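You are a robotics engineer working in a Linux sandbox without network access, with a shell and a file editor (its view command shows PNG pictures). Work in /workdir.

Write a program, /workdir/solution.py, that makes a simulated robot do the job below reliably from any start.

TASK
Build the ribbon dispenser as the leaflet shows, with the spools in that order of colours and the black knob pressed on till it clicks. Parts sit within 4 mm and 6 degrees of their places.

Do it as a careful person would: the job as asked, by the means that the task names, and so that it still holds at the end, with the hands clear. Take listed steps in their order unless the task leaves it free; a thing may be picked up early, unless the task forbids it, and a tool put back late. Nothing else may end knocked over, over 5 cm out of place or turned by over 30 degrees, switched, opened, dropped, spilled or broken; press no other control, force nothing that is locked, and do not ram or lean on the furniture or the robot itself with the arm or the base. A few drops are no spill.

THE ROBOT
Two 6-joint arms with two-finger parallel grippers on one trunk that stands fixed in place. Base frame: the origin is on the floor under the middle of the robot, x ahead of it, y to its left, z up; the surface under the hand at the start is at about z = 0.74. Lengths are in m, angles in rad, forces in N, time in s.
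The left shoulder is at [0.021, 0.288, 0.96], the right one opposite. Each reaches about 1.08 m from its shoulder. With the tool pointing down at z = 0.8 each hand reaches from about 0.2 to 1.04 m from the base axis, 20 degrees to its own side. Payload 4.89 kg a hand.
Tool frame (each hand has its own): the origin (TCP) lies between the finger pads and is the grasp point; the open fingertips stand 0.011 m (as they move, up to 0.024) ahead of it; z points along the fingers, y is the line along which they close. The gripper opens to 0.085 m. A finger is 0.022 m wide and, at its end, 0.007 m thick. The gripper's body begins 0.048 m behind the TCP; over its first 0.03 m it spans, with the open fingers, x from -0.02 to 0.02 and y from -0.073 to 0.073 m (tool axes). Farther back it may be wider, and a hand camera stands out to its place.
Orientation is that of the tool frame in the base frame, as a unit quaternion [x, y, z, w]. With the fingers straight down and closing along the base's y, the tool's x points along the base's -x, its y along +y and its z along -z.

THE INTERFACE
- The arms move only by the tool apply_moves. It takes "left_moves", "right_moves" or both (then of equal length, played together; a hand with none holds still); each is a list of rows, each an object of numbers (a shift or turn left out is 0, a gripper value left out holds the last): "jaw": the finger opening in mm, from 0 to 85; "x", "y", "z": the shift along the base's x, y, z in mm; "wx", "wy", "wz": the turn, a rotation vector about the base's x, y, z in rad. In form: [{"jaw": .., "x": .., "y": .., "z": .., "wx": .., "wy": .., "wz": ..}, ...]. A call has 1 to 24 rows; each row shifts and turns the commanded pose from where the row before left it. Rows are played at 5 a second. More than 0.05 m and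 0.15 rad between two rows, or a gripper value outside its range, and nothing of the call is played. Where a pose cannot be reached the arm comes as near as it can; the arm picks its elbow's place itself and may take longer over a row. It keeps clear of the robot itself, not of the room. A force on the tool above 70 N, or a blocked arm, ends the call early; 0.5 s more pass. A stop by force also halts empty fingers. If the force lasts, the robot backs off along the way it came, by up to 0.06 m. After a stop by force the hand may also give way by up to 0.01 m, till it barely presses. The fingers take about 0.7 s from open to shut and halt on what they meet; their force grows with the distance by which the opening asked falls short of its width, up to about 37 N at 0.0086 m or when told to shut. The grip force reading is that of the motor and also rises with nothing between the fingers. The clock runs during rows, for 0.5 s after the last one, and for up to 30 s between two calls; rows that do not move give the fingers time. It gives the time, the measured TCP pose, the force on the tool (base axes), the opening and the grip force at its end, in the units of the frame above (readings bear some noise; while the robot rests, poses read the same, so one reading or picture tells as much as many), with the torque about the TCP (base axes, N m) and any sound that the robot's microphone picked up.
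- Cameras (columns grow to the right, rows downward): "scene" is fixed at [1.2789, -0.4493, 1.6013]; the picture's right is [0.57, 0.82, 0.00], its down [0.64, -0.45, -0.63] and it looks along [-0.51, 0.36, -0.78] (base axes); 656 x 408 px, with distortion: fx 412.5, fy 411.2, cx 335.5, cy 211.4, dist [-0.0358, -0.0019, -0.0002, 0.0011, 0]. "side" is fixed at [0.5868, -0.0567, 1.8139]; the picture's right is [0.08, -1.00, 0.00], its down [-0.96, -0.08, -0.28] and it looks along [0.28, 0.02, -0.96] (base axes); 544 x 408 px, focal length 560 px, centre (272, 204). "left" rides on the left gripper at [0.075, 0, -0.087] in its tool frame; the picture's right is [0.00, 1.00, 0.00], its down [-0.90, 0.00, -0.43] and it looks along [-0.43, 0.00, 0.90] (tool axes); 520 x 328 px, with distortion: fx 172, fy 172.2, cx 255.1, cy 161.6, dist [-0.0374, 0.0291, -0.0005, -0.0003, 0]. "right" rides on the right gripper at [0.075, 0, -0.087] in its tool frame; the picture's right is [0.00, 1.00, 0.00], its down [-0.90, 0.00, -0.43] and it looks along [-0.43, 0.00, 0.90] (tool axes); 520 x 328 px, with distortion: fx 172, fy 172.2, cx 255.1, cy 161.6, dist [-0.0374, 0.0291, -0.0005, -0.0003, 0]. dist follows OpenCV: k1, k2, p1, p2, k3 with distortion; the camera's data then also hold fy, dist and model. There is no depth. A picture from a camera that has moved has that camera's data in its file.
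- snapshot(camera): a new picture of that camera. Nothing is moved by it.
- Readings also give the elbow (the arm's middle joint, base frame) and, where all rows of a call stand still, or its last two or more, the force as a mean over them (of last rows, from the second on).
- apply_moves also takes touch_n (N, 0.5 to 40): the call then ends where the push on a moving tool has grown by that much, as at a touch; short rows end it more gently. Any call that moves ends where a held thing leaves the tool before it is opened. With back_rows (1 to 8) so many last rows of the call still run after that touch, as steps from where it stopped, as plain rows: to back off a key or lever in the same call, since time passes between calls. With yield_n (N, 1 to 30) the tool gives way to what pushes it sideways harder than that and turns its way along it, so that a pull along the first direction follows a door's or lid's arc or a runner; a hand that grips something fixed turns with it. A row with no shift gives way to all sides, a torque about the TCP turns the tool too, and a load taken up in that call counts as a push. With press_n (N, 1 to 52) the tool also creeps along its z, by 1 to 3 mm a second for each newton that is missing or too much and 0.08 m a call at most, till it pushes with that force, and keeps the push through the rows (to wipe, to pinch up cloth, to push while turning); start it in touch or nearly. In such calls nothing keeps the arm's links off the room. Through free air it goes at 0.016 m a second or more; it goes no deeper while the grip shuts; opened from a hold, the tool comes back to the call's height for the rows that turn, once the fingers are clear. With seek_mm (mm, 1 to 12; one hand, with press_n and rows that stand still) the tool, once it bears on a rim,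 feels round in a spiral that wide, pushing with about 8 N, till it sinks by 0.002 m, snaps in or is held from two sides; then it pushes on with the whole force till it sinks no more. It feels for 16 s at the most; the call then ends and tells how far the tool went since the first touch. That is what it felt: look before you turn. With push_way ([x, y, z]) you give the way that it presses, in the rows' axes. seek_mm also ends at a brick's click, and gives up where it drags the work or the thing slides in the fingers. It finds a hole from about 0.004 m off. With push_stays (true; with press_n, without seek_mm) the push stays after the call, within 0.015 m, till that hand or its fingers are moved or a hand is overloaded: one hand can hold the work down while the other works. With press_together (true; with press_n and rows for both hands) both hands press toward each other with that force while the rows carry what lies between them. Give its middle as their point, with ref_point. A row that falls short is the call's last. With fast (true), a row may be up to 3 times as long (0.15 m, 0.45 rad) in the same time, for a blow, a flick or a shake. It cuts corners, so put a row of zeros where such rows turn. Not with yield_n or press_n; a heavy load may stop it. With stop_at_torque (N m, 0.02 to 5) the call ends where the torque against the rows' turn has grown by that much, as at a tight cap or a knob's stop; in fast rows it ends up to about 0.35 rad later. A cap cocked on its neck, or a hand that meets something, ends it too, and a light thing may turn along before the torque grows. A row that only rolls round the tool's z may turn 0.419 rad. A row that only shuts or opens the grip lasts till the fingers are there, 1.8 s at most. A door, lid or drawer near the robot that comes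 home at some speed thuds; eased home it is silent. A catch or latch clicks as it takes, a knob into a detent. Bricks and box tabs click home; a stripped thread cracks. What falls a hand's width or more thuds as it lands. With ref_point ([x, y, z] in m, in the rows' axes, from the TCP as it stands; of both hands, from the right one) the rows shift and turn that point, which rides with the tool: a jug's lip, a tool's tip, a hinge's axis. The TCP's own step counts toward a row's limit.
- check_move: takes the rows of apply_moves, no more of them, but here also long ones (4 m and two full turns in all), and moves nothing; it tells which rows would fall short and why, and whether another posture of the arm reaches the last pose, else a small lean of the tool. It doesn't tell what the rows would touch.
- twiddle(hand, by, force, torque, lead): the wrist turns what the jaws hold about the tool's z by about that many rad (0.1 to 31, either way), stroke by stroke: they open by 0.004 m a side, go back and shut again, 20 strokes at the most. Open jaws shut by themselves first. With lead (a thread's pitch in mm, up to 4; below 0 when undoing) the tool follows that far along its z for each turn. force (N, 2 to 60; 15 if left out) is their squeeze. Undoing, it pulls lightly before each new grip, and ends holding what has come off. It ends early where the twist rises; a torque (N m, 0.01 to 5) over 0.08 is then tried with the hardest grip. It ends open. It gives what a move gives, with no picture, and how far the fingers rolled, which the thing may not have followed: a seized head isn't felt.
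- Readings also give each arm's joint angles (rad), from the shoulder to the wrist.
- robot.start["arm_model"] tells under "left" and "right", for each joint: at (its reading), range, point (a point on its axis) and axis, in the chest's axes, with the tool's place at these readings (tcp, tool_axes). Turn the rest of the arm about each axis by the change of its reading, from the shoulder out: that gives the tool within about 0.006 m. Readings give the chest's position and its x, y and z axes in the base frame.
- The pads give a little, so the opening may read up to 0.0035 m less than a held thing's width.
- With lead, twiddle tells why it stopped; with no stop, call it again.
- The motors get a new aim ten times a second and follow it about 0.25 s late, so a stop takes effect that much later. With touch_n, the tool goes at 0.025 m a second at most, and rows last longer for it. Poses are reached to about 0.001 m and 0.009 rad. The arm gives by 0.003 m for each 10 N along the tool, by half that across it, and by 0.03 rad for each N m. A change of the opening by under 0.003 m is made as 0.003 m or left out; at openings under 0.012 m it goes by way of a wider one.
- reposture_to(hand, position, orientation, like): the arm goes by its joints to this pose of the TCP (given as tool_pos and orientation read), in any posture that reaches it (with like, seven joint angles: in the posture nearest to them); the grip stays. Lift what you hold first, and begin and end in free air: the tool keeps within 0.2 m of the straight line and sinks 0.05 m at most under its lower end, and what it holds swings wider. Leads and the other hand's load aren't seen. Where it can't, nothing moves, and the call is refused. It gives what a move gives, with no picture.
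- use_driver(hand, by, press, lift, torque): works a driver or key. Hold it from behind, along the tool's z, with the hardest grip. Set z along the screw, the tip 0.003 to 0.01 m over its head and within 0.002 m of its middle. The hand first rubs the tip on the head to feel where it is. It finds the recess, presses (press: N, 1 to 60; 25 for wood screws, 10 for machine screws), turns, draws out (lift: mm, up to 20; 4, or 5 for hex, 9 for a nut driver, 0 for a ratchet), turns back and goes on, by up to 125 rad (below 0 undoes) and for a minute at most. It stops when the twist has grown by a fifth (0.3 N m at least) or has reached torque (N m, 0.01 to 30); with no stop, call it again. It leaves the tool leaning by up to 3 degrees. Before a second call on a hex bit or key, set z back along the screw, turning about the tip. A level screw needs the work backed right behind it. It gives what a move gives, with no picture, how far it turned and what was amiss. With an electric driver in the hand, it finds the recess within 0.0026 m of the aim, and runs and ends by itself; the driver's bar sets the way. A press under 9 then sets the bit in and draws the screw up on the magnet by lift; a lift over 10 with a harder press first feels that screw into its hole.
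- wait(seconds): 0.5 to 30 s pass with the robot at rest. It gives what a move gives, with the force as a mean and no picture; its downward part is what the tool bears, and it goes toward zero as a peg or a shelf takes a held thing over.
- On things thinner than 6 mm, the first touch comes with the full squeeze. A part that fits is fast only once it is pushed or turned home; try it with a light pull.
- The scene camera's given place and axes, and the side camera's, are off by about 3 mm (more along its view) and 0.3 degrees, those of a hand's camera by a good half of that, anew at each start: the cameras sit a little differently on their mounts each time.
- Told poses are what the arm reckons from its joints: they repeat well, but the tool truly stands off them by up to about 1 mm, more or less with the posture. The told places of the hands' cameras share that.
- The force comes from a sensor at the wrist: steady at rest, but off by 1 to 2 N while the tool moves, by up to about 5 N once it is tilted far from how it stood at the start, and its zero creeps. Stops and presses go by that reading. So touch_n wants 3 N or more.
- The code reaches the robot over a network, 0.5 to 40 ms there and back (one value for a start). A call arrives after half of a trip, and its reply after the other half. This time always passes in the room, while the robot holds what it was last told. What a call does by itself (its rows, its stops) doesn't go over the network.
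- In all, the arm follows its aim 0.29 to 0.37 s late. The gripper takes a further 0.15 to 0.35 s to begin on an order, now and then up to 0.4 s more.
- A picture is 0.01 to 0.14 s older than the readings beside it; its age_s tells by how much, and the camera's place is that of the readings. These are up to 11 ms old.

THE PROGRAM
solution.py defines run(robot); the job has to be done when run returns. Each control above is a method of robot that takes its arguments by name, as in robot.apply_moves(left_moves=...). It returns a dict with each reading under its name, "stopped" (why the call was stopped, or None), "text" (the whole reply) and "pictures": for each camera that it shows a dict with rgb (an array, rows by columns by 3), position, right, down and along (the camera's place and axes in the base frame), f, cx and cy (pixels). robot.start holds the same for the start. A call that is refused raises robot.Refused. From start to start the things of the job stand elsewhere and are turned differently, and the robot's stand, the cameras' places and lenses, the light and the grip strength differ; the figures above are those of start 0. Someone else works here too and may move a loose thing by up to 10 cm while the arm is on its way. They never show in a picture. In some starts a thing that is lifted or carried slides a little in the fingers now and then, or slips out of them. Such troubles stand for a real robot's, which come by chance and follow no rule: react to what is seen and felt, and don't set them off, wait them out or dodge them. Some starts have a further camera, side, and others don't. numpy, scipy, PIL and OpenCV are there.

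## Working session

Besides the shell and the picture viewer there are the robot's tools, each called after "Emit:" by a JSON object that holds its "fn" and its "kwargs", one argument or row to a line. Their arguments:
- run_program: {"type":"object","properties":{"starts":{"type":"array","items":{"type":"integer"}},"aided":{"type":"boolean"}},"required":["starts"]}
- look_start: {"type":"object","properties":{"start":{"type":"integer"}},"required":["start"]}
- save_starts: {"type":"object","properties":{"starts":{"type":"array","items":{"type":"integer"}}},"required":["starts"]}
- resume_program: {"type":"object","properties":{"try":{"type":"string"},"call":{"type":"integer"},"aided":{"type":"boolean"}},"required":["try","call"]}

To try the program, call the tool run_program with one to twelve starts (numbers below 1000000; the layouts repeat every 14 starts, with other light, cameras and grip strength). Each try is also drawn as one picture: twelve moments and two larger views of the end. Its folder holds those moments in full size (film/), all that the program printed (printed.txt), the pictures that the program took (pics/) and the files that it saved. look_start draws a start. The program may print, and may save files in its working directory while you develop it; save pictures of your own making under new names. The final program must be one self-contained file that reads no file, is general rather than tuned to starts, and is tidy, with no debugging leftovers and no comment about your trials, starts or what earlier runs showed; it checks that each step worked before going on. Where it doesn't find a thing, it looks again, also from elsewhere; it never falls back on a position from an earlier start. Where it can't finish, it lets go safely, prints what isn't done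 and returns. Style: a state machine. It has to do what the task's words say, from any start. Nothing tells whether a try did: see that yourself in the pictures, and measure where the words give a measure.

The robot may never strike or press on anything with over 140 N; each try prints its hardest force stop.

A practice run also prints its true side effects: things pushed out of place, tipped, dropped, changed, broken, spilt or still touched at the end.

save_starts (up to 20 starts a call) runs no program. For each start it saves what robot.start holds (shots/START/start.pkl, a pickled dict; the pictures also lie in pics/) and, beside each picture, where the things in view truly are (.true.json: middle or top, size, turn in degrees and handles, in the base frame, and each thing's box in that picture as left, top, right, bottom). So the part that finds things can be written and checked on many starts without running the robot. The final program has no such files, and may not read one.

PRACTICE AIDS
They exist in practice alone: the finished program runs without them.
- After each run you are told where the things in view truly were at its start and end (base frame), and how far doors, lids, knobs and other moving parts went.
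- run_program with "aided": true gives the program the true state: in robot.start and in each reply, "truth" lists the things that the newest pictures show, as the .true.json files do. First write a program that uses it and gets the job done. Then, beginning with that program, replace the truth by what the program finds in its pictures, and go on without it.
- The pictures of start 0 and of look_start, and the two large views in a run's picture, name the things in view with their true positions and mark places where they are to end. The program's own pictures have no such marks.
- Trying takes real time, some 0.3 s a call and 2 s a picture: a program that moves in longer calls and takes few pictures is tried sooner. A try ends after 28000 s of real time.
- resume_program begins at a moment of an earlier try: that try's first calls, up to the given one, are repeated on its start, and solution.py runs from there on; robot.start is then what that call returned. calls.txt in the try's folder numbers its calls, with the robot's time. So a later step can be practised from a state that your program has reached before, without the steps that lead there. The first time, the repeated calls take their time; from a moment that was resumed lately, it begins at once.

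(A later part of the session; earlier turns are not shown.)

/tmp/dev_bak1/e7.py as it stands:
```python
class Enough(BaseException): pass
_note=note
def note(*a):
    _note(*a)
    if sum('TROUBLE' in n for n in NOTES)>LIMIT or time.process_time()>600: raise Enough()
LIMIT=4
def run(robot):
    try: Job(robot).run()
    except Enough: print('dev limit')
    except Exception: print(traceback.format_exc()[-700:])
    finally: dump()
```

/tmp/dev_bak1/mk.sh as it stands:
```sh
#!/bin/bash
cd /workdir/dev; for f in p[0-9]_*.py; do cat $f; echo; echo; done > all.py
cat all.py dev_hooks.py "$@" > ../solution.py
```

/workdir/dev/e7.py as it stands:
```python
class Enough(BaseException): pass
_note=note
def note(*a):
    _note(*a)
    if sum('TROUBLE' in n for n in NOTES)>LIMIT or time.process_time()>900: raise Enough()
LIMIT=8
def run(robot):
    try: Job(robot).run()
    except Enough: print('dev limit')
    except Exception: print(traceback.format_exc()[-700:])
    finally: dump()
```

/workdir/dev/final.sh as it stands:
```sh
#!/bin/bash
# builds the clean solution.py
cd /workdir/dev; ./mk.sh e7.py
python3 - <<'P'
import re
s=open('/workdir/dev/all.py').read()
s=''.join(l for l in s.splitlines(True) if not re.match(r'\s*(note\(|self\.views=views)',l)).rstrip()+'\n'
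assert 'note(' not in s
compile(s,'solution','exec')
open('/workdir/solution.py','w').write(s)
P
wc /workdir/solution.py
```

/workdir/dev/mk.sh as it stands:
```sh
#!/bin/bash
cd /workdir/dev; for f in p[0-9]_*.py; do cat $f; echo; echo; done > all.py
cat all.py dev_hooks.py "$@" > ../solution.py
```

```bash
cd /workdir/dev; sed -n 900,1420p ../solution.py
```

```text
        self.merit = (self.count - 0.4 * self.tried) * self.tint
        share, weakest = {"leaflet": (0.4, 0.22), "bar": (0.42, 0.3)}.get(kind, (0.5, 0.3))
        self.sound = self.count > 50 and self.share > share and self.weakest > weakest and self.tint > 0.5
        self.sure = self.sound and self.share > 0.66 and self.weakest > 0.55
        self.middle = carry(self.pose, shape.marks.mean(0))


def search(kind, shape, views, others, count, around=None, radius=25):
    """So many sightings of things of this kind apart from the known others: lying as usual, anywhere in the
    views, or leaning anyhow, within the radius around some points."""
    poses = stances(kind, shape, around is not None)
    places = likely_places(kind, poses, shape, views, others)
    if around is not None:
        apart = np.linalg.norm(places[:, None, :2] - np.reshape(around, (-1, 3))[:, :2], axis=2)
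        places = places[(apart < radius).any(1)]
    reaches = (3, 2, 1.5) if around is None and kind != "base" else (5, 3, 2, 1.5)
    return [Sighting(kind, shape, T, views, others, reaches)
            for T in islice(guesses(kind, shape, views, others, poses, places), count)]


def second_looks(kind, shape, sightings, views, others):
    """Sightings that the best of these is easily mistaken for: the knob turned about, the base a little aside."""
    if not sightings:
        return []
    T = max(sightings, key=lambda sighting: sighting.merit).pose
    if kind == "knob":
        poses = [pose(T[:3, 3], frame_zy(axis, Y)) for axis in spread_directions(40)]
    else:
        poses = [T @ pose((way * x, way * y, 0), turn(way * yaw * Z)) for way in (1, -1)
                 for x, y, yaw in ((PITCH, 0, 0), (8, 0, 0), (0, 5, 0), (0, 10, 0), (0, 0, 0.04))]
    return [Sighting(kind, shape, guess, views, others, (4, 3, 2, 1.5)) for guess in poses]


def distinct(shape, sightings, others):
    """The sound sightings that claim no space of a surer one or of a known thing."""
    chosen = []
    for sighting in sorted(sightings, key=lambda sighting: -sighting.merit):
        if sighting.sound and not overlaps(shape, sighting.pose, others + [(shape, s.pose) for s in chosen]):
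            chosen.append(sighting)
    return chosen


def overlaps(shape, T, others):
    points = carry(T, shape.marks)
    return any(other.distance(carry(inv(at), points)) < -1 for other, at in others
               if gap(T, at)[0] < shape.radius + other.radius)


def table_front(views):
    """The x up to which the views show the wooden floor instead of the table."""
    def floor_at(x):
        colours = colours_at(np.array([(x, y, TABLE) for y in range(-500, 500, 10)]), views)
        return len(colours) > 20 and looks_like("floor", colours).mean() > 0.6
    return max(filter(floor_at, range(570, 660, 6)), default=570)


def table_end(view):
    """The y at which the table ends at the wall on the right: the top brightens there, and the floor begins."""
    ys, evidence = np.arange(-800, -480, 2), 0
    for xs, z, aside, channel in ((range(650, 800, 6), TABLE, 0, 2), (range(150, 380, 10), 0, -7, 0)):
        lines = [np.array([(x, y + aside, z) for x in xs], float) for y in ys]
        profile = np.array([np.median(view.at(view.colour, line)[view.shows(line), channel])
                            if view.shows(line).sum() > 2 else np.nan for line in lines])
        evidence = evidence + np.nan_to_num(profile[6:] - profile[:-6]).clip(0, 0.25)
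    return float(ys[3 + evidence.argmax()])


# ---------------------------------------------------------------- what is known of the table

class Part:
    """A thing on the table."""

    def __init__(self, name, kind, shape, grasps=(), seat=None):
        self.name, self.kind, self.shape, self.grasps = name, kind, shape, grasps
        self.round = kind in ("spool", "spindle", "knob", "bar")
        self.seat = seat          # its place in the base's frame
        self.pose = None          # None while it is lost
        self.last_pose = None     # where it surely was last
        self.colour = None
        self.fitted = False
        self.misses = []          # tool poses with which it could not be taken
        self.times_laid = 0       # how often it was laid down for a better grasp

    def squared(self, T):
        """The same pose, but a round part's rolled about its axis so that some grasps come from straight above."""
        return pose(T[:3, 3], frame_zy(T[:3, 2], Z if abs(T[2, 2]) < 0.997 else X)) if self.round else T


class Scene:
    CELL, CORNER = 4, np.array([560, -660, TABLE])

    def __init__(self, hands):
        self.hands = hands
        self.base = Part("base", "base", base_shape(), base_grasps())
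        self.leaflet = Part("leaflet", "leaflet", leaflet_shape())
        cheek, spool = (cheek_shape(), cheek_grasps()), (spool_shape(), spool_grasps())
        self.cheeks = [Part(name + " cheek", "cheek", *cheek, pose(MORTISE * [side, 1, 1]))
                       for name, side in (("left", -1), ("right", 1))]
        self.spools = [Part("spool %d" % (k + 1), "spool", *spool, pose(AXLE + (k - 2) * PITCH * X, ALONG_AXLE))
                       for k in range(5)]
        self.spindle = Part("spindle", "spindle", spindle_shape(), spindle_grasps(), pose(AXLE, ALONG_AXLE))
        self.knob = Part("knob", "knob", knob_shape(), knob_grasps(), pose(AXLE - 87.5 * X, frame_zy(-X, Y)))
        self.bar = Part("guide bar", "bar", bar_shape(), bar_grasps(), pose(NOTCH, ALONG_AXLE))
        self.parts = self.cheeks + self.spools + [self.spindle, self.knob, self.bar]
        self.things = [self.base, self.leaflet] + self.parts
        self.clicked = False
        self.free = None

    def others(self, *but):
        """Shapes and poses of all known things but these."""
        for part in self.parts:
            if part.fitted:
                part.pose = None if self.base.pose is None else self.base.pose @ part.seat
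        for hand in self.hands:
            if hand.held:
                hand.held.pose = hand.tool @ hand.grip
        return [(thing.shape, thing.pose) for thing in self.things if thing.pose is not None and thing not in but]

    def to_do(self):
        return [part for part in self.parts if not part.fitted]

    def fitted(self):
        return [part for part in self.parts if part.fitted]

    def assembly(self):
        return self.others(self.leaflet, *self.to_do())

    def model(self, thing):
        """The shape to look for, and the other things; the base goes with its cheeks and spools."""
        members = tuple(p for p in self.cheeks + self.spools if p.fitted) if thing is self.base else ()
        return joined(thing, members), self.others(thing, *members)

    def off_seat(self, part, T=None):
        """The shift of the part (or of this pose of it) from its seat, in the base's frame, and its turn from it."""
        T = inv(self.base.pose) @ (part.pose if T is None else T)
        along = T[:3, 2] @ part.seat[:3, 2]
        along = abs(along) if part.kind in ("spool", "bar") else along
        return (T - part.seat)[:3, 3], np.arccos(np.clip(along, -1, 1)) if part.round else gap(T, part.seat)[1]

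    def in_seat(self, part, T):
        if T is None or part.seat is None or self.base.pose is None:
            return False
        shift, angle = self.off_seat(part, T)
        return np.linalg.norm(shift) < 4 and angle < rad(6) and (part is not self.knob or self.clicked)

    def threaded(self, part):
        """Whether the spindle is part way through the cheeks, or the knob on its tip."""
        shift, angle = self.off_seat(part)
        length = {"spindle": 172, "knob": 16}.get(part.kind, 0)
        return abs(shift[0]) < length and np.hypot(*shift[1:]) < 3 + 0.1 * abs(shift[0]) and angle < 0.3

    def place(self, thing, T, sure=False):
        """Notes where a thing was seen, or that it is lost, and whether it sits in its seat."""
        if sure or thing.fitted:
            thing.last_pose = T if sure else thing.pose
        thing.pose, thing.fitted = T, self.in_seat(thing, T)

    def captive(self, part):
        """Whether the spindle, or the knob on it, locks the part in its seat."""
        locked = self.clicked or (self.spindle.fitted and part is not self.spindle)
        return locked and part.fitted and part is not self.bar

    # ------------------------------------------------------------ reading the views

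    def confirm(self, things, views):
        """Measures those of the things anew that two views show; one that is gone counts as lost."""
        sightings = {}
        for thing in things:
            shape, others = self.model(thing)
            guess = thing.last_pose if thing.pose is None else thing.pose
            twins = [(p.shape, p.pose) for p in self.parts if p.kind == thing.kind and p.pose is not None]
            if guess is None or self.captive(thing) or (thing.pose is None and overlaps(shape, guess, twins)):
                continue
            middle = carry(guess, shape.marks.mean(0))
            close = [view for view in views if np.linalg.norm(middle - view.camera[:3, 3]) < 0.85 * SIGHT_RANGE
                     and len(view.visible_edges(shape, guess, others)[0]) > 40]
            if len(close) > 1:
                seen = sightings[thing] = Sighting(thing.kind, shape, guess, close, others, (4, 3, 2, 1.5))
                # The edges of spools in a row run together; there the colour tells.
                in_row = (thing.kind == "spool" and self.in_seat(thing, seen.pose) and seen.share > 0.35
                          and seen.tint > 0.6 and seen.colour is not None and self.spool_of(seen.colour) is thing)
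                self.place(thing, seen.pose if seen.sound or in_row else None, seen.sure)
        return sightings

    def find(self, things, views):
        """Confirms the things, and searches all over the views for the lost ones."""
        self.confirm(things, views)
        for kind in ("base", "leaflet", "spool", "cheek", "spindle", "bar", "knob"):
            lost = [thing for thing in things if thing.kind == kind and thing.pose is None and not thing.fitted]
            if not lost or (kind != "base" and self.base.pose is None):
                continue
            shape, others = self.model(lost[0])
            sightings = search(kind, shape, views, others, 6 + 4 * len(lost))
            good = distinct(shape, sightings, others)
            if kind == "base":
                sightings += second_looks(kind, shape, sightings, views, others)
            elif len(good) < len(lost) and kind != "leaflet":
                hints = [seen.middle for seen in sightings if seen not in good and seen.tint > 0.4]
                sightings += search(kind, shape, views, others, 20, hints[:4])
            self.assign(lost, distinct(shape, sightings, others))

    def examine(self, part, views, target):
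        """Measures the part in close views of the target; in doubt, searches all round there for it."""
        seen = self.confirm([part], views).get(part)
        if part.fitted or (seen and seen.sure and part is not self.knob):
            return
        self.place(part, None)
        kind, (shape, others) = part.kind, self.model(part)
        sightings = [seen] if seen and seen.sound else []
        sightings += search(kind, shape, views, others, 10)
        if not any(seen.sure for _, seen in self.pairs([part], distinct(shape, sightings, others))):
            sightings += search(kind, shape, views, others, 40, [target], 120)
        if kind == "knob":
            sightings += second_looks(kind, shape, distinct(shape, sightings, others), views, others)
        self.assign([part], [seen for seen in distinct(shape, sightings, others) if seen.sure or kind != "cheek"])

    def assign(self, lost, sightings):
        for thing, seen in self.pairs(lost, sightings):
            self.place(thing, seen.pose, seen.sure)

    def spool_of(self, colour):
        return min(self.spools, key=lambda spool: np.linalg.norm(spool.colour - colour))

    def pairs(self, lost, sightings):
        """Pairs lost things with sightings, spools by colour; a full set also teaches how the real colours look."""
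        if lost[0].kind != "spool":
            return list(zip(lost, sightings))
        sightings = [sighting for sighting in sightings if sighting.colour is not None]
        if len(lost) == 5 and len(sightings) >= 5:
            unlike = np.array([[np.linalg.norm(spool.colour - s.colour) for s in sightings[:5]] for spool in lost])
            order = linear_sum_assignment(unlike)[1]
            if unlike[range(5), order].max() < 0.6:
                for spool, k in zip(lost, order):
                    spool.colour = sightings[k].colour
        pairs = {self.spool_of(sighting.colour): sighting for sighting in reversed(sightings)}
        return [(spool, pairs[spool]) for spool in lost if spool in pairs]

    def read_order(self, views):
        """Takes the spools' colours, left to right, from the leaflet's picture of the dispenser from above."""
        bands = [colours_at(carry(self.leaflet.pose, [on_leaflet(152 + 12.2 * k + right, 75 + up)
                                                      for right in (-2, 0, 2) for up in (-6, 0, 6)]), views)
                 for k in range(-2, 3)]
        if min(map(len, bands)) < 5:
            raise Trouble("the leaflet's colours are out of sight")
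        colours = [np.median(band[:, :2], 0) for band in bands]
        if min(np.linalg.norm(a - b) for a, b in combinations(colours + [np.zeros(2)], 2)) < 0.15:
            raise Trouble("the leaflet's colours cannot be told apart")
        for spool, colour in zip(self.spools, colours):
            spool.colour = colour

    def chart(self, views):
        """Maps how far each spot is from anything but bare table top and the base."""
        spots = self.CORNER + self.CELL * np.array(list(product(range(150), range(300), (0,))))
        bare = np.zeros(len(spots), bool)
        for view in views:
            shown = np.flatnonzero(looks_like("table", view.under(view.colour, spots)) * view.under(view.clear, spots))
            bare[shown[~view.hidden(spots[shown], self.others(self.base), 0)]] = True
        bare |= (np.abs(carry(inv(self.base.pose), spots)[:, :2]) < PLATE[:2] + 8).all(1)
        bare = cv2.medianBlur(bare.reshape(150, 300).astype(np.uint8), 3)
        self.free = self.CELL * cv2.distanceTransform(np.pad(bare[1:-1, 1:-1], 1), cv2.DIST_L2, 5)

    def clearance(self, points):
        cells = ((points - self.CORNER)[:, :2] / self.CELL).round().astype(int)
        return self.free[tuple(np.clip(cells, 0, np.array(self.free.shape) - 1).T)].min()

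    def fit_base(self, view):
        """The base's pose by this view, or None if too little of it is in sight."""
        (shape, others), best = self.model(self.base), None
        for slide in (0, 6, -6, 12, -12):
            fit = Fit(shape, self.base.pose @ pose(slide * X), [view], (4, 4, 1, .003, .003, .03), others=others)
            if not best or fit.weakest > best.weakest + 0.05:
                best = fit
            if best.tried < 150 or best.weakest > 0.6:
                break
        return best.pose if best.tried >= 150 and best.weakest > 0.4 else None

    def align(self, own, helper):
        """Measures the base in a picture from each hand, and makes the helper's agree with the other."""
        seen = self.fit_base(own)
        if seen is not None:
            self.base.pose = seen
        again = self.fit_base(helper)
        if again is None and seen is None:
            raise Trouble("the base is not where it was")
        if again is not None:
            level = shifted(again, (self.base.pose - again)[2, 3] * Z)
            if seen is None and np.greater(gap(level, self.base.pose), (3, 0.02)).any():
                self.base.pose = level
            helper.told = self.base.pose @ inv(again) @ helper.told
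        return [own, helper]

    def track_held(self, hand, views):
        """Measures how the part sits between the pads; it may have slid or swung there."""
        part, pivot, best = hand.held, (tip_ahead(hand.width) - 9) * Z, None
        for slide, swing in ((0, 0), (5 * Z, 0), (10 * Z, 0), (0, .2), (0, -.2), (6 * Z, .2), (6 * Z, -.2),
                             (7 * X, 0), (-7 * X, 0)):
            guess = hand.tool @ pose(pivot + slide, turn(Y * swing)) @ pose(-pivot) @ hand.grip
            fit = Fit(part.shape, guess, views, (4, 0.5, 4, .015, .1, .03), others=self.others(part),
                      axes=hand.tool[:3, :3], pivot=carry(hand.tool, pivot))
            fit.tint = tint(part.kind, colours_at(carry(fit.pose, part.shape.marks), views, self.others(part)))
            fit.merit = fit.share + fit.weakest + fit.tint
            if not best or fit.merit > best.merit + 0.08:
                best = fit
            if best.weakest > 0.7:
                break
        if best.share < 0.45:
            raise Trouble("the %s is not in the hand as it was taken" % part.name)
        hand.grip = inv(hand.tool) @ best.pose


@lru_cache(None)
def joined(thing, members):
    if not members:
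        return thing.shape
    shape = Shape(thing.shape.marks)
    for member, T in [(thing, np.eye(4))] + [(part, part.seat) for part in members]:
        shape.add(member.shape, T)
    return shape


# ---------------------------------------------------------------- planning

def leaned(azimuth, lean):
    """Tool axes with the camera looking toward the azimuth, and the fingers leaned that way (degrees)."""
    return turn(Z * rad(azimuth)) @ turn(-Y * rad(lean)) @ DOWN


def look_pose(target, distance, azimuth, lean, high=12):
    """The tool's pose that shows the target this far off and so many degrees above the picture's middle."""
    axes, slant = leaned(azimuth, lean), rad(25.5 - high)
    sight = axes @ [-np.sin(slant), 0, np.cos(slant)]
    return pose(target - distance * sight - axes @ [75, 0, -87], axes)


def hover(tool):
    return shifted(backed(tool, 40), 40 * Z)


def distance_to(obstacles, points):
    least = 99
    for shape, T in obstacles:
        near = points[np.linalg.norm(points - T[:3, 3], axis=1) < shape.radius + 35]
        if len(near):
            least = min(least, shape.distance(carry(inv(T), near)))
    return least


def room(tool, width, obstacles):
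    """The least distance from the gripper to the obstacles."""
    return distance_to(obstacles, carry(tool, gripper_cloud(round(width))))


def lowest(tool, width):
    return (gripper_cloud(round(width)) @ tool[2, :3]).min() + tool[2, 3]


class Planner:
    def __init__(self, scene):
        self.scene, self.base = scene, scene.base
        self.left, self.right = scene.hands

    # ------------------------------------------------------------ where to look from, and how to get about

    def look_poses(self, hand, target, wanted):
        """Tool poses that show the target, as near as can be to these azimuths (off the arm's) and leans."""
        outward, obstacles, poses = np.degrees(bearing(hand.outward(target))), self.scene.others(), []
        for azimuth, lean in wanted:
            for share, more, distance in ((1, 0, 190), (1, 12, 200), (.7, 18, 220), (.5, 24, 260), (.4, 28, 310)):
                tool = look_pose(target, distance, outward + share * azimuth, min(lean + more, 48))
                if hand.reaches(tool) and room(tool, 85, obstacles) > 18:
                    poses.append(tool)
                    break
        return poses

    def watch_pose(self, hand, point, azimuth, busy):
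        """A pose from which to see this point of the base's frame, clear of the other hand in the busy poses."""
        azimuth = np.degrees(bearing(self.base.pose[:3, 1])) - hand.side * azimuth
        obstacles = [(gripper_shape(round(hand.other.width) + 10), T) for T in busy]
        for distance, lean, swing in ((240, 30, 0), (245, 38, 0), (260, 44, 0), (260, 44, -15), (260, 44, 15),
                                      (300, 48, 0)):
            tool = look_pose(carry(self.base.pose, point), distance, azimuth + swing, lean, 3)
            if hand.reaches(tool) and room(tool, 85, obstacles) > 28 and room(tool, 85, self.scene.others()) > 15:
                return tool
        raise Trouble("the %s hand has no place to watch from" % hand.name)

    def way_out(self, hand, T, height):
        """Poses that lead from this one up to the height (with a part: just over all), and away from the leaflet."""
        way, leaflet = [T], self.scene.leaflet.pose
        if hand.held:
            height = OVER_ALL + T[2, 3] - min(lowest(T, hand.width), hand.held.shape.lowest(T @ hand.grip))
        if T[2, 3] < TABLE + height - 5:
            ups = [shifted(T, (TABLE + height - T[2, 3]) * Z - inward * hand.outward(T[:3, 3]))
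                   for inward in (0, 15, 30, 50)]
            way.append(next((up for up in ups if hand.reaches(up)), ups[-1]))
        if leaflet is not None:
            _, depth, up = carry(inv(leaflet), way[-1][:3, 3])
            too_near = depth + 145 - up * np.tan(rad(30))
            if too_near > 5:
                way.append(shifted(way[-1], -too_near * leaflet[:3, 1]))
        return way[1:]

    # ------------------------------------------------------------ the base

    def base_is_set(self):
        x, y, _ = self.base.pose[:3, 3]
        return 740 < x < 815 and -118 < y < 58 and angle_between(self.base.pose[:3, 0], -Y) < rad(8)

    def base_path(self):
        """Slide, turn and slide again, well clear of all else, till the base lies squarely before both hands."""
        start = self.base.pose
        swing = wrap(-np.pi / 2 - bearing(start[:3, 0]))
        rim = PLATE * [(a, b, 0) for a, b in product(np.linspace(-1, 1, 11), repeat=2) if 1 in (abs(a), abs(b))]

        def at(place, share):
            return pose((*place, start[2, 3]), turn(Z * swing * share) @ start[:3, :3])

        def crowding(poses, wanted=22):
            return sum(max(0, wanted - self.scene.clearance(carry(T, rim))) ** 2 for T in poses)

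        def slide(a, b, share):
            length = np.linalg.norm(np.subtract(a, b))
            return crowding(at(place, share) for place in np.linspace(a, b, 6)) + 0.2 * length

        goals = {goal: 0.3 * crowding([at(goal, 1)], 50) + 3 * (goal[0] - 765) + 0.01 * (goal[1] + 30) ** 2
                 for goal in product((765, 790), range(-100, 41, 10))}
        pivots = {pivot: slide(start[:2, 3], pivot, 0) + crowding(at(pivot, share) for share in np.linspace(0, 1, 12))
                  for pivot in product(range(765, 900, 25), range(-130, 60, 20))}
        pivot, goal = min(product(pivots, goals), key=lambda p: pivots[p[0]] + goals[p[1]] + slide(*p, 1))
        return [at(pivot, share) for share in np.linspace(0, 1, 9)] + [at(goal, 1)]

    def base_routes(self, path):
        """The whole path with one grasp, or else its first part."""
        def is_open(hand, grasp, way):
            tools = [T @ grasp.tools[0] for T in [self.base.pose] + way]
            return hand.reaches(*tools) and np.abs(np.diff([hand.solve(T)[0][5] for T in tools])).max() < 2
        return [(way, cost, partial(is_open, way=way)) for way, cost in ((path, 0), (path[:5], 40), (path[:1], 60))]

    # ------------------------------------------------------------ seats

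    def seats(self, part, grip):
        """Tool poses that put the part, held like this, in its place."""
        seat = self.base.pose @ part.seat
        if not part.round:
            return [seat @ inv(grip)]
        up = Z - 0.33 * (part.kind == "bar") * self.base.pose[:3, 1]
        return [pose(seat[:3, 3], frame_zy(seat[:3, 2], up)) @ inv(pose(grip[:3, 3], frame_zy(flip * grip[:3, 2], -Z)))
                for flip in ((1, -1) if part.kind in ("spool", "bar") else (1,))]

    def way_in(self, part):
        """The shift from the part's seat to where it starts toward it."""
        along = self.base.pose[:3, 0]
        return {"cheek": 30 * Z, "spool": 60 * Z, "bar": 36 * Z, "spindle": 180 * along, "knob": -26 * along}[part.kind]

    def seat_for(self, hand, part, grip, width, margin, like=None):
        """The tool's pose at the seat, if the hand can fit the part with this grip, and turned like a given pose."""
        short, assembly = LAST_PUSH * (part.kind == "spindle") * self.base.pose[:3, 0], self.scene.assembly()
        if {"spindle": self.right, "knob": self.left}.get(part.kind, hand) is hand:
            for tool in sorted(self.seats(part, grip), key=lambda T: T[1, 0] * -hand.side):
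                if (lean_of(tool) < (70 if part.kind == "knob" else 38) + 8 * (margin < 0)
                        and (like is None or gap(tool, like)[1] < 0.4)
                        and lowest(tool, width) > TABLE + 11 + margin
                        and room(shifted(tool, short), width + 5, assembly) > margin
                        and room(shifted(tool, short), width - 8, assembly) > -1      # nor would they pinch a neighbour
                        and hand.reaches(tool, shifted(tool, self.way_in(part)), shifted(tool, 90 * Z))):
                    return tool
        return None

    def seat(self, hand, like=None):
        for margin in (1, 0, -1):
            tool = self.seat_for(hand, hand.held, hand.grip, hand.width, margin, like)
            if tool is not None:
                return tool
        raise Trouble("the %s sits badly in the hand" % hand.held.name)

    def fitting_grasps(self, hand, part):
        return [grasp for grasp in part.grasps
                if self.seat_for(hand, part, inv(grasp.tools[0]), grasp.width, 1.2) is not None]

    # ------------------------------------------------------------ changing the grasp

    def handover(self, giver, tool, width, grasps):
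        """For a part held with this tool pose: the other hand's grasp and tool pose, and where the two meet."""
        holding = [(gripper_shape(round(width)), tool)]
        for grasp in sorted(grasps, key=lambda grasp: grasp.cost):
            for taking in grasp.tools:
                crosswise = abs(taking[:3, 2] @ tool[:3, 2]) < 0.25 and abs(taking[:3, 1] @ tool[:3, 1]) < 0.13
                if (crosswise and all(room(backed(taking, by), opening, holding) > 3 for by, opening in
                                      ((0, grasp.width), (0, grasp.opening), (25, grasp.opening)))
                        and all(room(backed(tool, by), width + 12, [(gripper_shape(round(grasp.width)), taking)]) > 3
                                for by in (0, 20))):
                    meeting = self.meeting(giver, tool, taking)
                    if meeting is not None:
                        return grasp, taking, meeting
        return None

    def meeting(self, giver, giving, taking):
        """The part's pose beside the base in which both hands reach it, each leaning toward the other."""
        middle = carry(self.base.pose, (-150 * giver.side, 10, 0)) * [1, 1, 0] + (TABLE + 95) * Z
        local = frame_zy(giving[:3, 2] + taking[:3, 2], giving[:3, 2] - taking[:3, 2])
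        for azimuth, lean in product((0, 20, -20), (10, 0, -10)):
            toward = heading(rad(azimuth - 90 * giver.side))
            T = pose(middle, turn(np.cross(toward, Z) * rad(lean)) @ frame_zy(-Z, toward) @ local.T)
            if all(hand.reaches(T @ tool, backed(T @ tool, 60)) and lowest(T @ tool, 60) > TABLE + 60
                   for hand, tool in ((giver, giving), (giver.other, taking))):
                return T
        return None

    def spare_spots(self, part):
        """Free spots of the table that both hands reach, well apart, those behind the base first."""
        grid = sorted(product(range(-200, 201, 25), range(-138, 170, 25)), key=lambda s: np.hypot(s[0], s[1] - 112))
        obstacles, spots = self.scene.others(part), []
        for spot in carry(self.base.pose, [(*at, -PLATE[2]) for at in grid]):
            if (len(spots) < 8 and spot[0] < 900 + 40 * (not spots) and self.scene.clearance(spot[None]) > 32
                    and distance_to(obstacles, spot[None] + 5 * Z) > 48
                    and all(np.linalg.norm(spot - other) > 45 for other in spots)):
                spots.append(spot)
        return spots

    def rest_poses(self, hand, part, tool, width, manner):
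        """Poses on the bare table in which the hand can leave the part: on a "face", on its "side" or "anyhow".
        A cheek gets onto its side by being let go aslant."""
```

```bash
cd /workdir/dev; sed -n 1420,1945p ../solution.py
```

```text
        A cheek gets onto its side by being let go aslant."""
        up, obstacles = -tool[:3, 2], self.scene.others(part)
        tops = {"face": {"cheek": (Z, X, -X), "spool": (Z, -Z), "knob": (Z,)}.get(part.kind, ()),
                "side": [up * [1, 1, 0]] if part.round else [up + 0.8 * X, up - 0.8 * X], "anyhow": [up]}[manner]
        for top in tops:
            if np.linalg.norm(top) < 0.1 or angle_between(top, up) > rad(52):
                continue
            for spot, azimuth in product(self.spare_spots(part), rad([0, 30, -30, 60, -60, 90, -90, 180])):
                ahead = heading(bearing(hand.outward(spot)) + azimuth)
                T = pose(spot, frame_zy(Z, np.cross(Z, ahead)) @ frame_zy(top, tool[:3, 1]).T)
                T = shifted(T, (TABLE - part.shape.lowest(T)) * Z)
                marks = carry(T, part.shape.marks)
                if ((manner == "anyhow" or lowest(T @ tool, width) > TABLE + 1)
                        and min(self.scene.clearance(marks), distance_to(obstacles, marks)) > 16
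                        and room(T @ tool, width + 14, obstacles) > 6 and hand.reaches(T @ tool, hover(T @ tool))):
                    yield T

    def rest_for(self, hand):
        """Where to lay the held part: if that can be, so that it can go to its seat from there."""
        part = hand.held
        direct = [route for route in self.routes(part) if route[0] != "lay down"]
        for manner in ("face", "side", "anyhow"):
            rests = list(islice(self.rest_poses(hand, part, inv(hand.grip), hand.width, manner), 20))
            if rests:
                return next((T for T in rests if self.choose(part, part.squared(T), direct)), rests[0])
        return None

    # ------------------------------------------------------------ choosing a grasp

    def routes(self, part):
        """The ways from a grasp to the part's seat, each with its cost and a test of whether it is open."""
        fitting = {hand: self.fitting_grasps(hand, part) for hand in (self.left, self.right)}
        routes = [("fit", 0, lambda hand, grasp: grasp in fitting[hand])]
        if part.kind in ("cheek", "spool"):
            routes.append(("hand over", 40, lambda hand, grasp: self.handover(
                hand, grasp.tools[0], grasp.width, fitting[hand.other])))
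        for cost, manner in ((70, "face"), (95, "side"), (160, "anyhow")):
            routes.append(("lay down", cost + 25 * part.times_laid, lambda hand, grasp, manner=manner: any(
                True for _ in self.rest_poses(hand, part, grasp.tools[0], grasp.width, manner))))
        return [(name, cost, lru_cache(None)(test)) for name, cost, test in routes]

    def choose(self, part, lying, routes):
        """The cheapest route, hand, grasp and tool pose (in the part's frame), if any, to take the part lying so."""
        options = []
        for hand, grasp in product((self.right, self.left), part.grasps):
            outward, far = hand.outward(lying[:3, 3]), np.linalg.norm((lying[:3, 3] - hand.pivots[0])[:2])
            for tool in grasp.tools:
                T = lying @ tool
                if lean_of(T) < 52 and far < 1100:
                    cost = grasp.cost + 0.7 * lean_of(T) + 3 * (1 + T[:3, 0] @ outward) + far / 40
                    cost += 45 * sum(gap(T, miss)[0] < 15 and T[:3, 2] @ miss[:3, 2] > 0.92 for miss in part.misses)
                    options += [(cost + extra, route, is_open, hand, grasp, tool) for route, extra, is_open in routes]
        obstacles, best = self.scene.others(part), None
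        ground = np.clip(part.shape.lowest(lying) - TABLE, 0, BOARD)
        for cost, route, is_open, hand, grasp, tool in sorted(options, key=lambda option: option[0]):
            if best and cost > best[0]:
                break
            T = lying @ tool
            floor = min(lowest(T, grasp.width), lowest(T, grasp.opening)) - TABLE
            cost += 10 * (floor < 7)
            if floor < ground + 0.8 or (best and cost > best[0]) or not is_open(hand, grasp):
                continue
            if hand.reaches(shifted(T, 6 * hand.outward(T[:3, 3])), hover(T)):
                for extra, opened in ((0, grasp), (24, grasp.narrowed())):
                    clear = min(room(at, opened.opening, obstacles)
                                for at in (T, backed(T, 15), backed(T, 32), hover(T)))
                    total = cost + extra + 8 * max(0, 5 - clear) + 100 * (clear < 0.8)
                    if clear > -2 and (not best or total < best[0]):
                        best = total, route, hand, opened, tool
                    if clear > 2:
                        break
        return best and best[1:]


# ---------------------------------------------------------------- motions

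class Rig:
    """The robot with its newest reading."""

    def __init__(self, robot):
        self.robot, self.reading, self.sounds = robot, robot.start, ""
        self.hands = left, right = Hand(self, "left"), Hand(self, "right")
        left.other, right.other = right, left

    def call(self, control, **arguments):
        try:
            self.reading = getattr(self.robot, control)(**arguments)
        except self.robot.Refused as refusal:
            raise Trouble("refused: %s" % refusal) from refusal
        self.sounds += "".join(line for line in self.reading["text"].splitlines() if line.startswith("heard"))

    def view(self, hand):
        picture = self.robot.snapshot(camera=hand.name)["pictures"][hand.name]
        return View(picture, hand.mount, [(gripper_shape(round(h.width), h is not hand), h.tool) for h in self.hands])

    def heard_click(self):
        return any(sound in self.sounds for sound in ("snap", "click"))


class Worker:
    """The movements that the job is made of. Each raises Trouble where it does not come off."""

    def __init__(self, robot):
        self.rig = Rig(robot)
        self.left, self.right = self.hands = self.rig.hands
        self.scene = Scene(self.hands)
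        self.plan, self.base = Planner(self.scene), self.scene.base

    # ------------------------------------------------------------ getting about and looking

    def travel(self, hand, goal, jaw=None, height=135):
        """Up, across above everything on the table, and down."""
        way = []
        if np.greater(gap(hand.aim, goal), (25, 0.3)).any():
            way = self.plan.way_out(hand, hand.aim, height) + self.plan.way_out(hand, goal, height)[::-1]
        hand.go(*way, goal, step=30 if hand.held else 45, jaw=jaw)

    def park(self, hand):
        goal = pose((410, 390 * hand.side, TABLE + 260), DOWN)
        if gap(hand.aim, goal)[0] > 5:
            self.travel(hand, goal)

    def look_from(self, hand, tools):
        self.park(hand.other)
        views = []
        for tool in tools:
            self.travel(hand, tool, jaw=85, height=105)
            views.append(self.rig.view(hand))
        return views

    def look_around(self, target, wanted):
        """Views of the target from several sides, by the hand that is better placed for it."""
        nearer = self.left if target[1] > self.base.pose[1, 3] + 20 else self.right
        hand, tools = max(((hand, self.plan.look_poses(hand, target, wanted)) for hand in (nearer, nearer.other)),
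                          key=lambda option: len(option[1]))
        if not tools:
            raise Trouble("no hand can look at %s" % target.round())
        return self.look_from(hand, tools)

    def both_views(self, hand):
        return self.scene.align(self.rig.view(hand), self.rig.view(hand.other))

    # ------------------------------------------------------------ taking hold and letting go

    def stays(self, part, views, reaches):
        """Measures the part on the way to it, and tells whether it lies as planned for."""
        slack = (6, 6, 3, .003, .003, .1) if part is self.base else (4, 4, 0.3, .03, .03, .1)
        shape, others = self.scene.model(part)
        fit = Fit(shape, part.pose, views, slack, reaches, others)
        if fit.last_share < 0.4:
            raise Trouble("the %s is not where it was" % part.name)
        moved, part.pose = gap(fit.pose, part.pose), fit.pose
        return np.less(moved, (6, 0.12)).all()

    def pick(self, part, routes):
        """Looks from above and from close by, and closes a hand on the part."""
        for _ in range(3):
            part.pose = part.squared(part.pose)
            choice = self.plan.choose(part, part.pose, routes)
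            if not choice:
                raise Trouble("no way to take the " + part.name)
            route, hand, grasp, tool = choice
            self.park(hand.other)
            self.travel(hand, hover(part.pose @ tool), jaw=85)
            views = [self.rig.view(hand)]
            if self.stays(part, views, (5, 3, 2, 1.5)):
                hand.go(backed(part.pose @ tool, 32), jaw=grasp.opening)
                if self.stays(part, views + [self.rig.view(hand)], (3, 2, 1.5)):
                    self.close_on(hand, part, grasp, tool, 7)
                    return route, hand, grasp, tool
        raise Trouble("the pictures of the %s disagree" % part.name)

    def close_on(self, hand, part, grasp, tool, short=0):
        """Advances along the fingers and shuts them; they may stop that much short, on what the part lies on."""
        goal = part.pose @ tool
        part.misses.append(goal)
        hand.go(backed(goal, 30))
        hand.settle(backed(goal, 30), within=1.0)
        if hand.go(shifted(hand.aim, 30 * goal[:3, 2]), step=5, touch=6):
            if gap(hand.tool, goal)[0] > short:
                raise Trouble("the fingers met something on their way round the " + part.name)
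            hand.go(backed(hand.aim, 0.5 + tip_ahead(grasp.width) - tip_ahead(grasp.opening)))
        off = inv(goal) @ hand.tool
        hand.jaw(0)
        if not grasp.width - 4 < hand.width < grasp.width + 2:
            hand.jaw(max(grasp.opening, min(hand.width + 8, 85)))
            raise Trouble("the fingers did not close on the " + part.name)
        part.misses.pop()
        hand.held, hand.grip = part, inv(tool @ pose(off[:3, 3] * [1, 0, 1], turn(turn_of(off) * Y)))

    def withdraw(self, hand):
        """Lifts the held part clear, or draws it back along the spindle's line."""
        part = hand.held
        part.pose = hand.tool @ hand.grip
        if self.scene.threaded(part):
            along, shift = self.base.pose[:3, 0], self.scene.off_seat(part)[0]
            hand.go(shifted(hand.aim, self.plan.way_in(part) - shift[0] * along), step=5)
        else:
            hand.go(shifted(hand.aim, 18 * Z), step=8)

    def release(self, hand, wider=12):
        hand.held.pose = hand.held.last_pose = hand.tool @ hand.grip
        hand.held = None
        hand.jaw(min(hand.width + wider, 85))
        hand.go(backed(hand.aim, 45), step=20)

    def pass_on(self, giver, grasp, tool, meeting):
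        part, taker = giver.held, giver.other
        self.travel(giver, meeting @ inv(giver.grip))
        self.travel(taker, backed(meeting @ tool, 60), jaw=grasp.opening)
        self.scene.track_held(giver, [self.rig.view(taker), self.rig.view(giver)])
        part.pose = giver.tool @ giver.grip
        self.close_on(taker, part, grasp, tool)
        self.release(giver)

    def put_down(self, hand):
        part, rest = hand.held, self.plan.rest_for(hand)
        if rest is not None:
            self.travel(hand, shifted(rest @ inv(hand.grip), 25 * Z))
        hand.go(shifted(hand.aim, (TABLE - 8 - part.shape.lowest(hand.aim @ hand.grip)) * Z), step=3, touch=4)
        hand.go(shifted(hand.aim, (-1.2 if hand.force[2] < 8 else 0) * Z))
        self.release(hand)

    def let_go(self):
        """Frees both hands: loose parts are laid down, all else is just released."""
        for hand in sorted(self.hands, key=lambda hand: hand.held is not None and not hand.held.fitted):
            if hand.slipped:
                part, hand.held, hand.slipped = hand.held, None, False
                part.pose, part.last_pose, part.fitted = None, hand.tool @ hand.grip, False
            if hand.held is None:
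                if hand.tool[2, 3] < TABLE + 120:
                    hand.go(backed(hand.aim, 40), step=15)
            elif hand.held is self.base or hand.held.fitted:
                self.release(hand)
            else:
                self.withdraw(hand)
                self.put_down(hand)
            self.park(hand)

    # ------------------------------------------------------------ fitting

    def line_up(self, hand, point, azimuth, bias=np.zeros(3)):
        """Brings the held part before its seat, and the other hand to where it sees this point of the base."""
        seat, way = self.plan.seat(hand), self.plan.way_in(hand.held)
        self.travel(hand, shifted(seat, way + bias))
        busy = [shifted(seat, share * way) for share in (0, 0.5, 1)] + [backed(seat, 45)]
        self.travel(hand.other, self.plan.watch_pose(hand.other, point, azimuth, busy), jaw=85)

    def aim_at(self, hand, offset, lead, axes, within=0.3):
        """Measures base and held part, and sets the part off its seat by the offset, its leading point most exactly."""
        self.scene.track_held(hand, self.both_views(hand))
        seat = self.plan.seat(hand, like=hand.aim)
        hand.go(shifted(seat, offset))
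        hand.settle(shifted(seat, offset), carry(hand.grip, lead), axes, within)
        return seat

    def push_home(self, hand, seat, way, forces):
        """Advances to the seat, feeling for the opening if it meets a rim, and tells whether it got there."""
        def short():
            return (seat[:3, 3] - hand.tool[:3, 3]) @ way
        for force in forces:
            before = short()
            hand.go(shifted(hand.aim, (before + 2 + 0.35 * force) * way), step=3 if before < 40 else 5, touch=force)
            if short() > 3 and before - short() < 1.5:
                hand.play([{}] * 3, press_n=force, push_way=list(way), seek_mm=3)
            if short() < 3:
                return True
        return False

    def lower_in(self, hand):
        """Lowers a cheek, a spool or the bar into its seat; the outer spools first keep off the cheeks."""
        part, way, middle = hand.held, self.plan.way_in(hand.held), np.zeros(3)
        over_rim = {"cheek": 18, "spool": 15, "bar": 20}[part.kind] * Z
        bias = -1.8 * (part.kind == "spool") * np.trunc(part.seat[0, 3] / (1.9 * PITCH)) * self.base.pose[:3, 0]
        self.line_up(hand, part.seat[:3, 3] + 20 * Z, 70 if part.kind == "cheek" else 45, bias)
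        self.aim_at(hand, way + bias, middle, (1, 1, 1), 0.7)
        if hand.go(shifted(hand.aim, over_rim - way), step=5, touch=6):
            return False
        seat = self.aim_at(hand, over_rim, middle, (1, 1, 0.25))
        if not self.push_home(hand, seat, -Z, (8, 10, 12)):
            return False
        self.release(hand, 10)
        return True

    def back_up(self, hand, point, width):
        """Sets the sides of the upright fingers against the dispenser's end, their tips at this point of the base."""
        away = -hand.side * self.base.pose[:3, 0]
        stop = pinch(carry(self.base.pose, point) + 23 * away, -Z, self.base.pose[:3, 1], width)
        self.travel(hand, backed(stop, 45), jaw=width)
        if hand.go(stop, step=5, touch=6):
            raise Trouble("the %s hand met something beside the dispenser" % hand.name)
        hand.go(shifted(hand.aim, -12 * away), step=2)

    def back_off(self, hand):
        aside = shifted(hand.aim, -8 * hand.side * self.base.pose[:3, 0])
        hand.go(aside, shifted(aside, 50 * Z), step=15)

    def thread_spindle(self, hand):
        """Slides the spindle in from the right, lets it settle in the bores and pushes it home by its end.
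        The left hand's fingers back the base."""
        self.line_up(hand, AXLE + 125 * X, 10)
        for _ in range(2):
            seat = self.aim_at(hand, 172 * self.base.pose[:3, 0] + 0.4 * Z, -90 * Z, (1, 0, 1))
        spindle, along = hand.held, self.base.pose[:3, 0]
        self.back_up(hand.other, (-PLATE[0] - 1.2, AXLE[1], 9 - PLATE[2]), 50)
        threaded = self.push_home(hand, shifted(seat, LAST_PUSH * along), -along, (6, 8, 8))
        if threaded:
            self.release(hand)
            out = self.scene.off_seat(spindle)[0][0]
            self.back_up(hand, AXLE + (90 + out, 0, -7), 0)
            home = shifted(hand.aim, -out * along)
            self.push_home(hand, home, -along, (6, 8, 8))
            spindle.pose = self.base.pose @ shifted(spindle.seat, max((hand.tool - home)[:3, 3] @ along, 0) * X)
            self.back_off(hand)
        self.back_off(hand.other)
        if threaded and self.scene.off_seat(spindle)[0][0] > 3:
            raise Trouble("the spindle sticks part way in")
        return threaded

    def press_knob(self, hand):
        """Presses the knob on from the left till it clicks, while the right hand's fingers back the spindle's head."""
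        self.park(hand.other)
        self.line_up(hand, AXLE - 70 * X, 30)
        for _ in range(2):
            seat = self.aim_at(hand, -18 * self.base.pose[:3, 0], -10 * Z, (1, 0, 1))
        along = self.base.pose[:3, 0]
        self.back_up(hand.other, AXLE + (90, 0, -7), 0)
        self.rig.sounds = ""
        hand.go(shifted(hand.aim, 20 * along), step=2, touch=8)
        on_tip = (seat - hand.tool)[:3, 3] @ along < 8
        for _ in range(18):
            if not on_tip or self.rig.heard_click() or -hand.force @ along > 42:
                break
            hand.go(shifted(hand.aim, 1.5 * along))
        hand.go(shifted(hand.aim, min((seat - hand.aim)[:3, 3] @ along, 0) * along), step=2)
        self.scene.clicked = hand.held.fitted = self.rig.heard_click()
        self.back_off(hand.other)
        if self.scene.clicked:
            self.release(hand)
        return self.scene.clicked


# ---------------------------------------------------------------- the state machine

State = Enum("State", "START NEXT SURVEY SET_BASE CALIBRATE READ_LEAFLET INSPECT TAKE HAND_OVER LAY_DOWN FIT CHECK "
                      "AUDIT RECOVER FINISH DONE")

# Where the hands look over the table from: x, distance from the wall, z and lean.
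SURVEY_POSES = {"left": ((740, 960, 960, 2), (880, 880, 940, 10), (750, 710, 960, 5)),
                "right": ((740, 200, 960, 2), (900, 200, 940, 12), (860, 470, 930, 25), (740, 440, 960, 2))}


class Job(Worker):
    """Each state is a method that returns the next state. Trouble leads to RECOVER, and from there to a new SURVEY."""

    def __init__(self, robot):
        super().__init__(robot)
        self.part = self.base     # what is being worked on
        self.hand = None          # the hand that holds it, and
        self.taken = None         # the grasp and tool pose with which it was taken
        self.calibrated = False
        self.visits = Counter()
        self.trouble = None

    def run(self):
        state = State.START
        while state is not State.DONE:
            self.visits[self.part, state] += 1
            if self.visits[self.part, state] > (40 if state is State.NEXT else 9):
                state = State.FINISH
            try:
                state = getattr(self, state.name.lower())()
            except Trouble as trouble:
                self.trouble, state = trouble, State.RECOVER

    def start(self):
        self.right.wall = table_end(self.rig.view(self.right))
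        return State.SURVEY

    def next(self):
        scene = self.scene
        if self.base.pose is None:
            return State.SURVEY
        if not self.plan.base_is_set() and not any(spool.fitted for spool in scene.spools):
            return State.SET_BASE
        if not self.calibrated:
            return State.CALIBRATE
        if scene.spools[0].colour is None:
            return State.READ_LEAFLET
        if not scene.to_do():
            return State.FINISH
        self.part = scene.to_do()[0]
        return State.SURVEY if self.part.pose is None and self.part.last_pose is None else State.INSPECT

    def survey(self):
        """Looks over the whole table, each time from other places, and finds what is lost."""
        scene, views, again = self.scene, [], self.visits[self.part, State.SURVEY] - 1
        shift, swing = (((0, 0, 0), 0), ((0, 70, -20), -35), ((-20, 20, -20), 35), ((-50, 110, 0), 0))[again % 4]
        for hand in self.hands:
            tools = [pose(np.add((x, self.right.wall + y, z), shift), leaned(swing, lean))
                     for x, y, z, lean in SURVEY_POSES[hand.name]]
            own = self.look_from(hand, [T for T in tools if hand.reaches(T) and room(T, 85, scene.others()) > 18])
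            views += own
        if not self.calibrated:
            scene.find([self.base, scene.leaflet], own)
        wanted = [thing for thing in (self.base, scene.leaflet)
                  if thing.pose is None or (self.calibrated and thing is self.base)]
        scene.find(wanted + scene.to_do() * (scene.spools[0].colour is not None), views)
        for thing in (self.base, scene.leaflet):
            if thing.pose is None:
                raise Trouble("the %s is not to be seen" % thing.name)
        scene.chart(views)
        return State.AUDIT if scene.fitted() and self.part.pose is not None else State.NEXT

    def set_base(self):
        path, hand, *_ = self.pick(self.base, self.plan.base_routes(self.plan.base_path()))
        tools = [T @ inv(hand.grip) for T in path]
        hand.go(*[shifted(T, (hand.aim[2, 3] - T[2, 3]) * Z) for T in tools], step=12)
        self.release(hand)
        return State.NEXT

    def calibrate(self):
        """Finds how each hand's camera sits on its mount, from five views of the base."""
        for hand in self.hands:
            wanted = zip(hand.side * np.array([77, 32, -18, -58, -98]), (0, 28, 0, 25, 0))
            views = self.look_from(hand, self.plan.look_poses(hand, self.base.pose[:3, 3], wanted))
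            if len(views) < 4:
                raise Trouble("the %s hand cannot look round the base" % hand.name)
            fit = Fit(self.base.shape, self.base.pose, views, (6, 6, 3, .002, .002, .05), (6, 4, 3, 2, 1.5, 1.5),
                      self.scene.others(self.base), free_mount=True)
            if fit.weakest < 0.55:
                hand.mount[:] = np.eye(4)
                raise Trouble("the base is not where it was left")
            self.base.pose = fit.pose
        self.calibrated = True
        return State.NEXT

    def read_leaflet(self):
        leaflet = self.scene.leaflet
        views = self.look_around(carry(leaflet.pose, on_leaflet(152, 75)), ((-15, 35), (15, 35)))
        if not self.scene.confirm([leaflet], views) or leaflet.pose is None:
            raise Trouble("the leaflet is not where it was")
        self.scene.read_order(views)
        return State.NEXT

    def inspect(self):
        """Looks closely at the part, or at where it was last, and at what lies about there."""
        scene, part = self.scene, self.part
        lost, swing = part.pose is None, (0, 25, -25)[(self.visits[part, State.INSPECT] - 1) // 2 % 3]
        target = (part.last_pose[:3, 3] * [1, 1, 0] + (TABLE + 20) * Z if lost
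                  else carry(part.pose, part.shape.marks.mean(0)))
        views = self.look_around(target, ((swing - 55, 12), (swing, 30), (swing + 55, 12)))
        neighbours = [other for other in scene.to_do() if other is not part and other.pose is not None
                      and np.linalg.norm(other.pose[:3, 3] - target) < 110]
        scene.confirm(neighbours, views)
        scene.examine(part, views, target)
        scene.find([other for other in neighbours if other.pose is None], views)
        if part.pose is not None:
            return State.TAKE if scene.to_do()[:1] == [part] else State.NEXT
        if part.last_pose is not None and np.linalg.norm((part.last_pose[:3, 3] - target)[:2]) > 60:
            return State.INSPECT
        raise Trouble("the %s is not where it was" % part.name)

    def take(self):
        route, self.hand, *self.taken = self.pick(self.part, self.plan.routes(self.part))
        self.withdraw(self.hand)
        return {"fit": State.FIT, "hand over": State.HAND_OVER, "lay down": State.LAY_DOWN}[route]

    def hand_over(self):
        (grasp, tool), giver = self.taken, self.hand
        handover = self.plan.handover(giver, tool, grasp.width, self.plan.fitting_grasps(giver.other, self.part))
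        if handover is None:
            raise Trouble("no way to pass the %s on" % self.part.name)
        self.pass_on(giver, *handover)
        self.hand = giver.other
        return State.FIT

    def lay_down(self):
        self.part.times_laid += 1
        self.put_down(self.hand)
        return State.INSPECT

    def fit(self):
        method = {"spindle": self.thread_spindle, "knob": self.press_knob}.get(self.part.kind, self.lower_in)
        if method(self.hand):
            self.part.fitted = True
            return State.CHECK
        if self.visits[self.part, State.FIT] % 2 == 0:
            raise Trouble("the %s does not go into its place" % self.part.name)
        self.withdraw(self.hand)
        return State.FIT

    def check(self):
        """Sees, with the part let go, that it and all before it sit in their seats."""
        fitted = self.scene.fitted()
        seen = self.scene.confirm(fitted, self.both_views(self.hand))
        settled = fitted == self.scene.fitted() and (self.part in seen or self.scene.captive(self.part))
        return State.NEXT if settled else State.AUDIT

    def audit(self):
        """Looks all round the dispenser, and checks the base and what is fitted to it."""
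        views = self.look_around(self.base.pose[:3, 3] + 20 * Z, ((-75, 10), (0, 30), (75, 10)))
        self.scene.confirm([self.base], views)
        if self.base.pose is None:
            raise Trouble("the base is not where it was")
        self.scene.confirm([part for part in self.scene.parts if part.fitted or part.pose is None], views)
        return State.NEXT

    def recover(self):
        self.let_go()
        return State.SURVEY

    def finish(self):
        for _ in range(3):
            try:
                self.let_go()
                break
            except Trouble as trouble:
                self.trouble = trouble
        to_do = ", ".join(part.name for part in self.scene.to_do())
        print("Not fitted: %s (%s)." % (to_do, self.trouble) if to_do else "The ribbon dispenser is built.")
        return State.DONE


def run(robot):
    Job(robot).run()
```

```bash
cd /workdir/dev; ./mk.sh e7.py; df -h /workdir | tail -1; du -sh /workdir/runs
```

```text
/dev/vda        252G   14G   68G  17% /
13G	/workdir/runs
```

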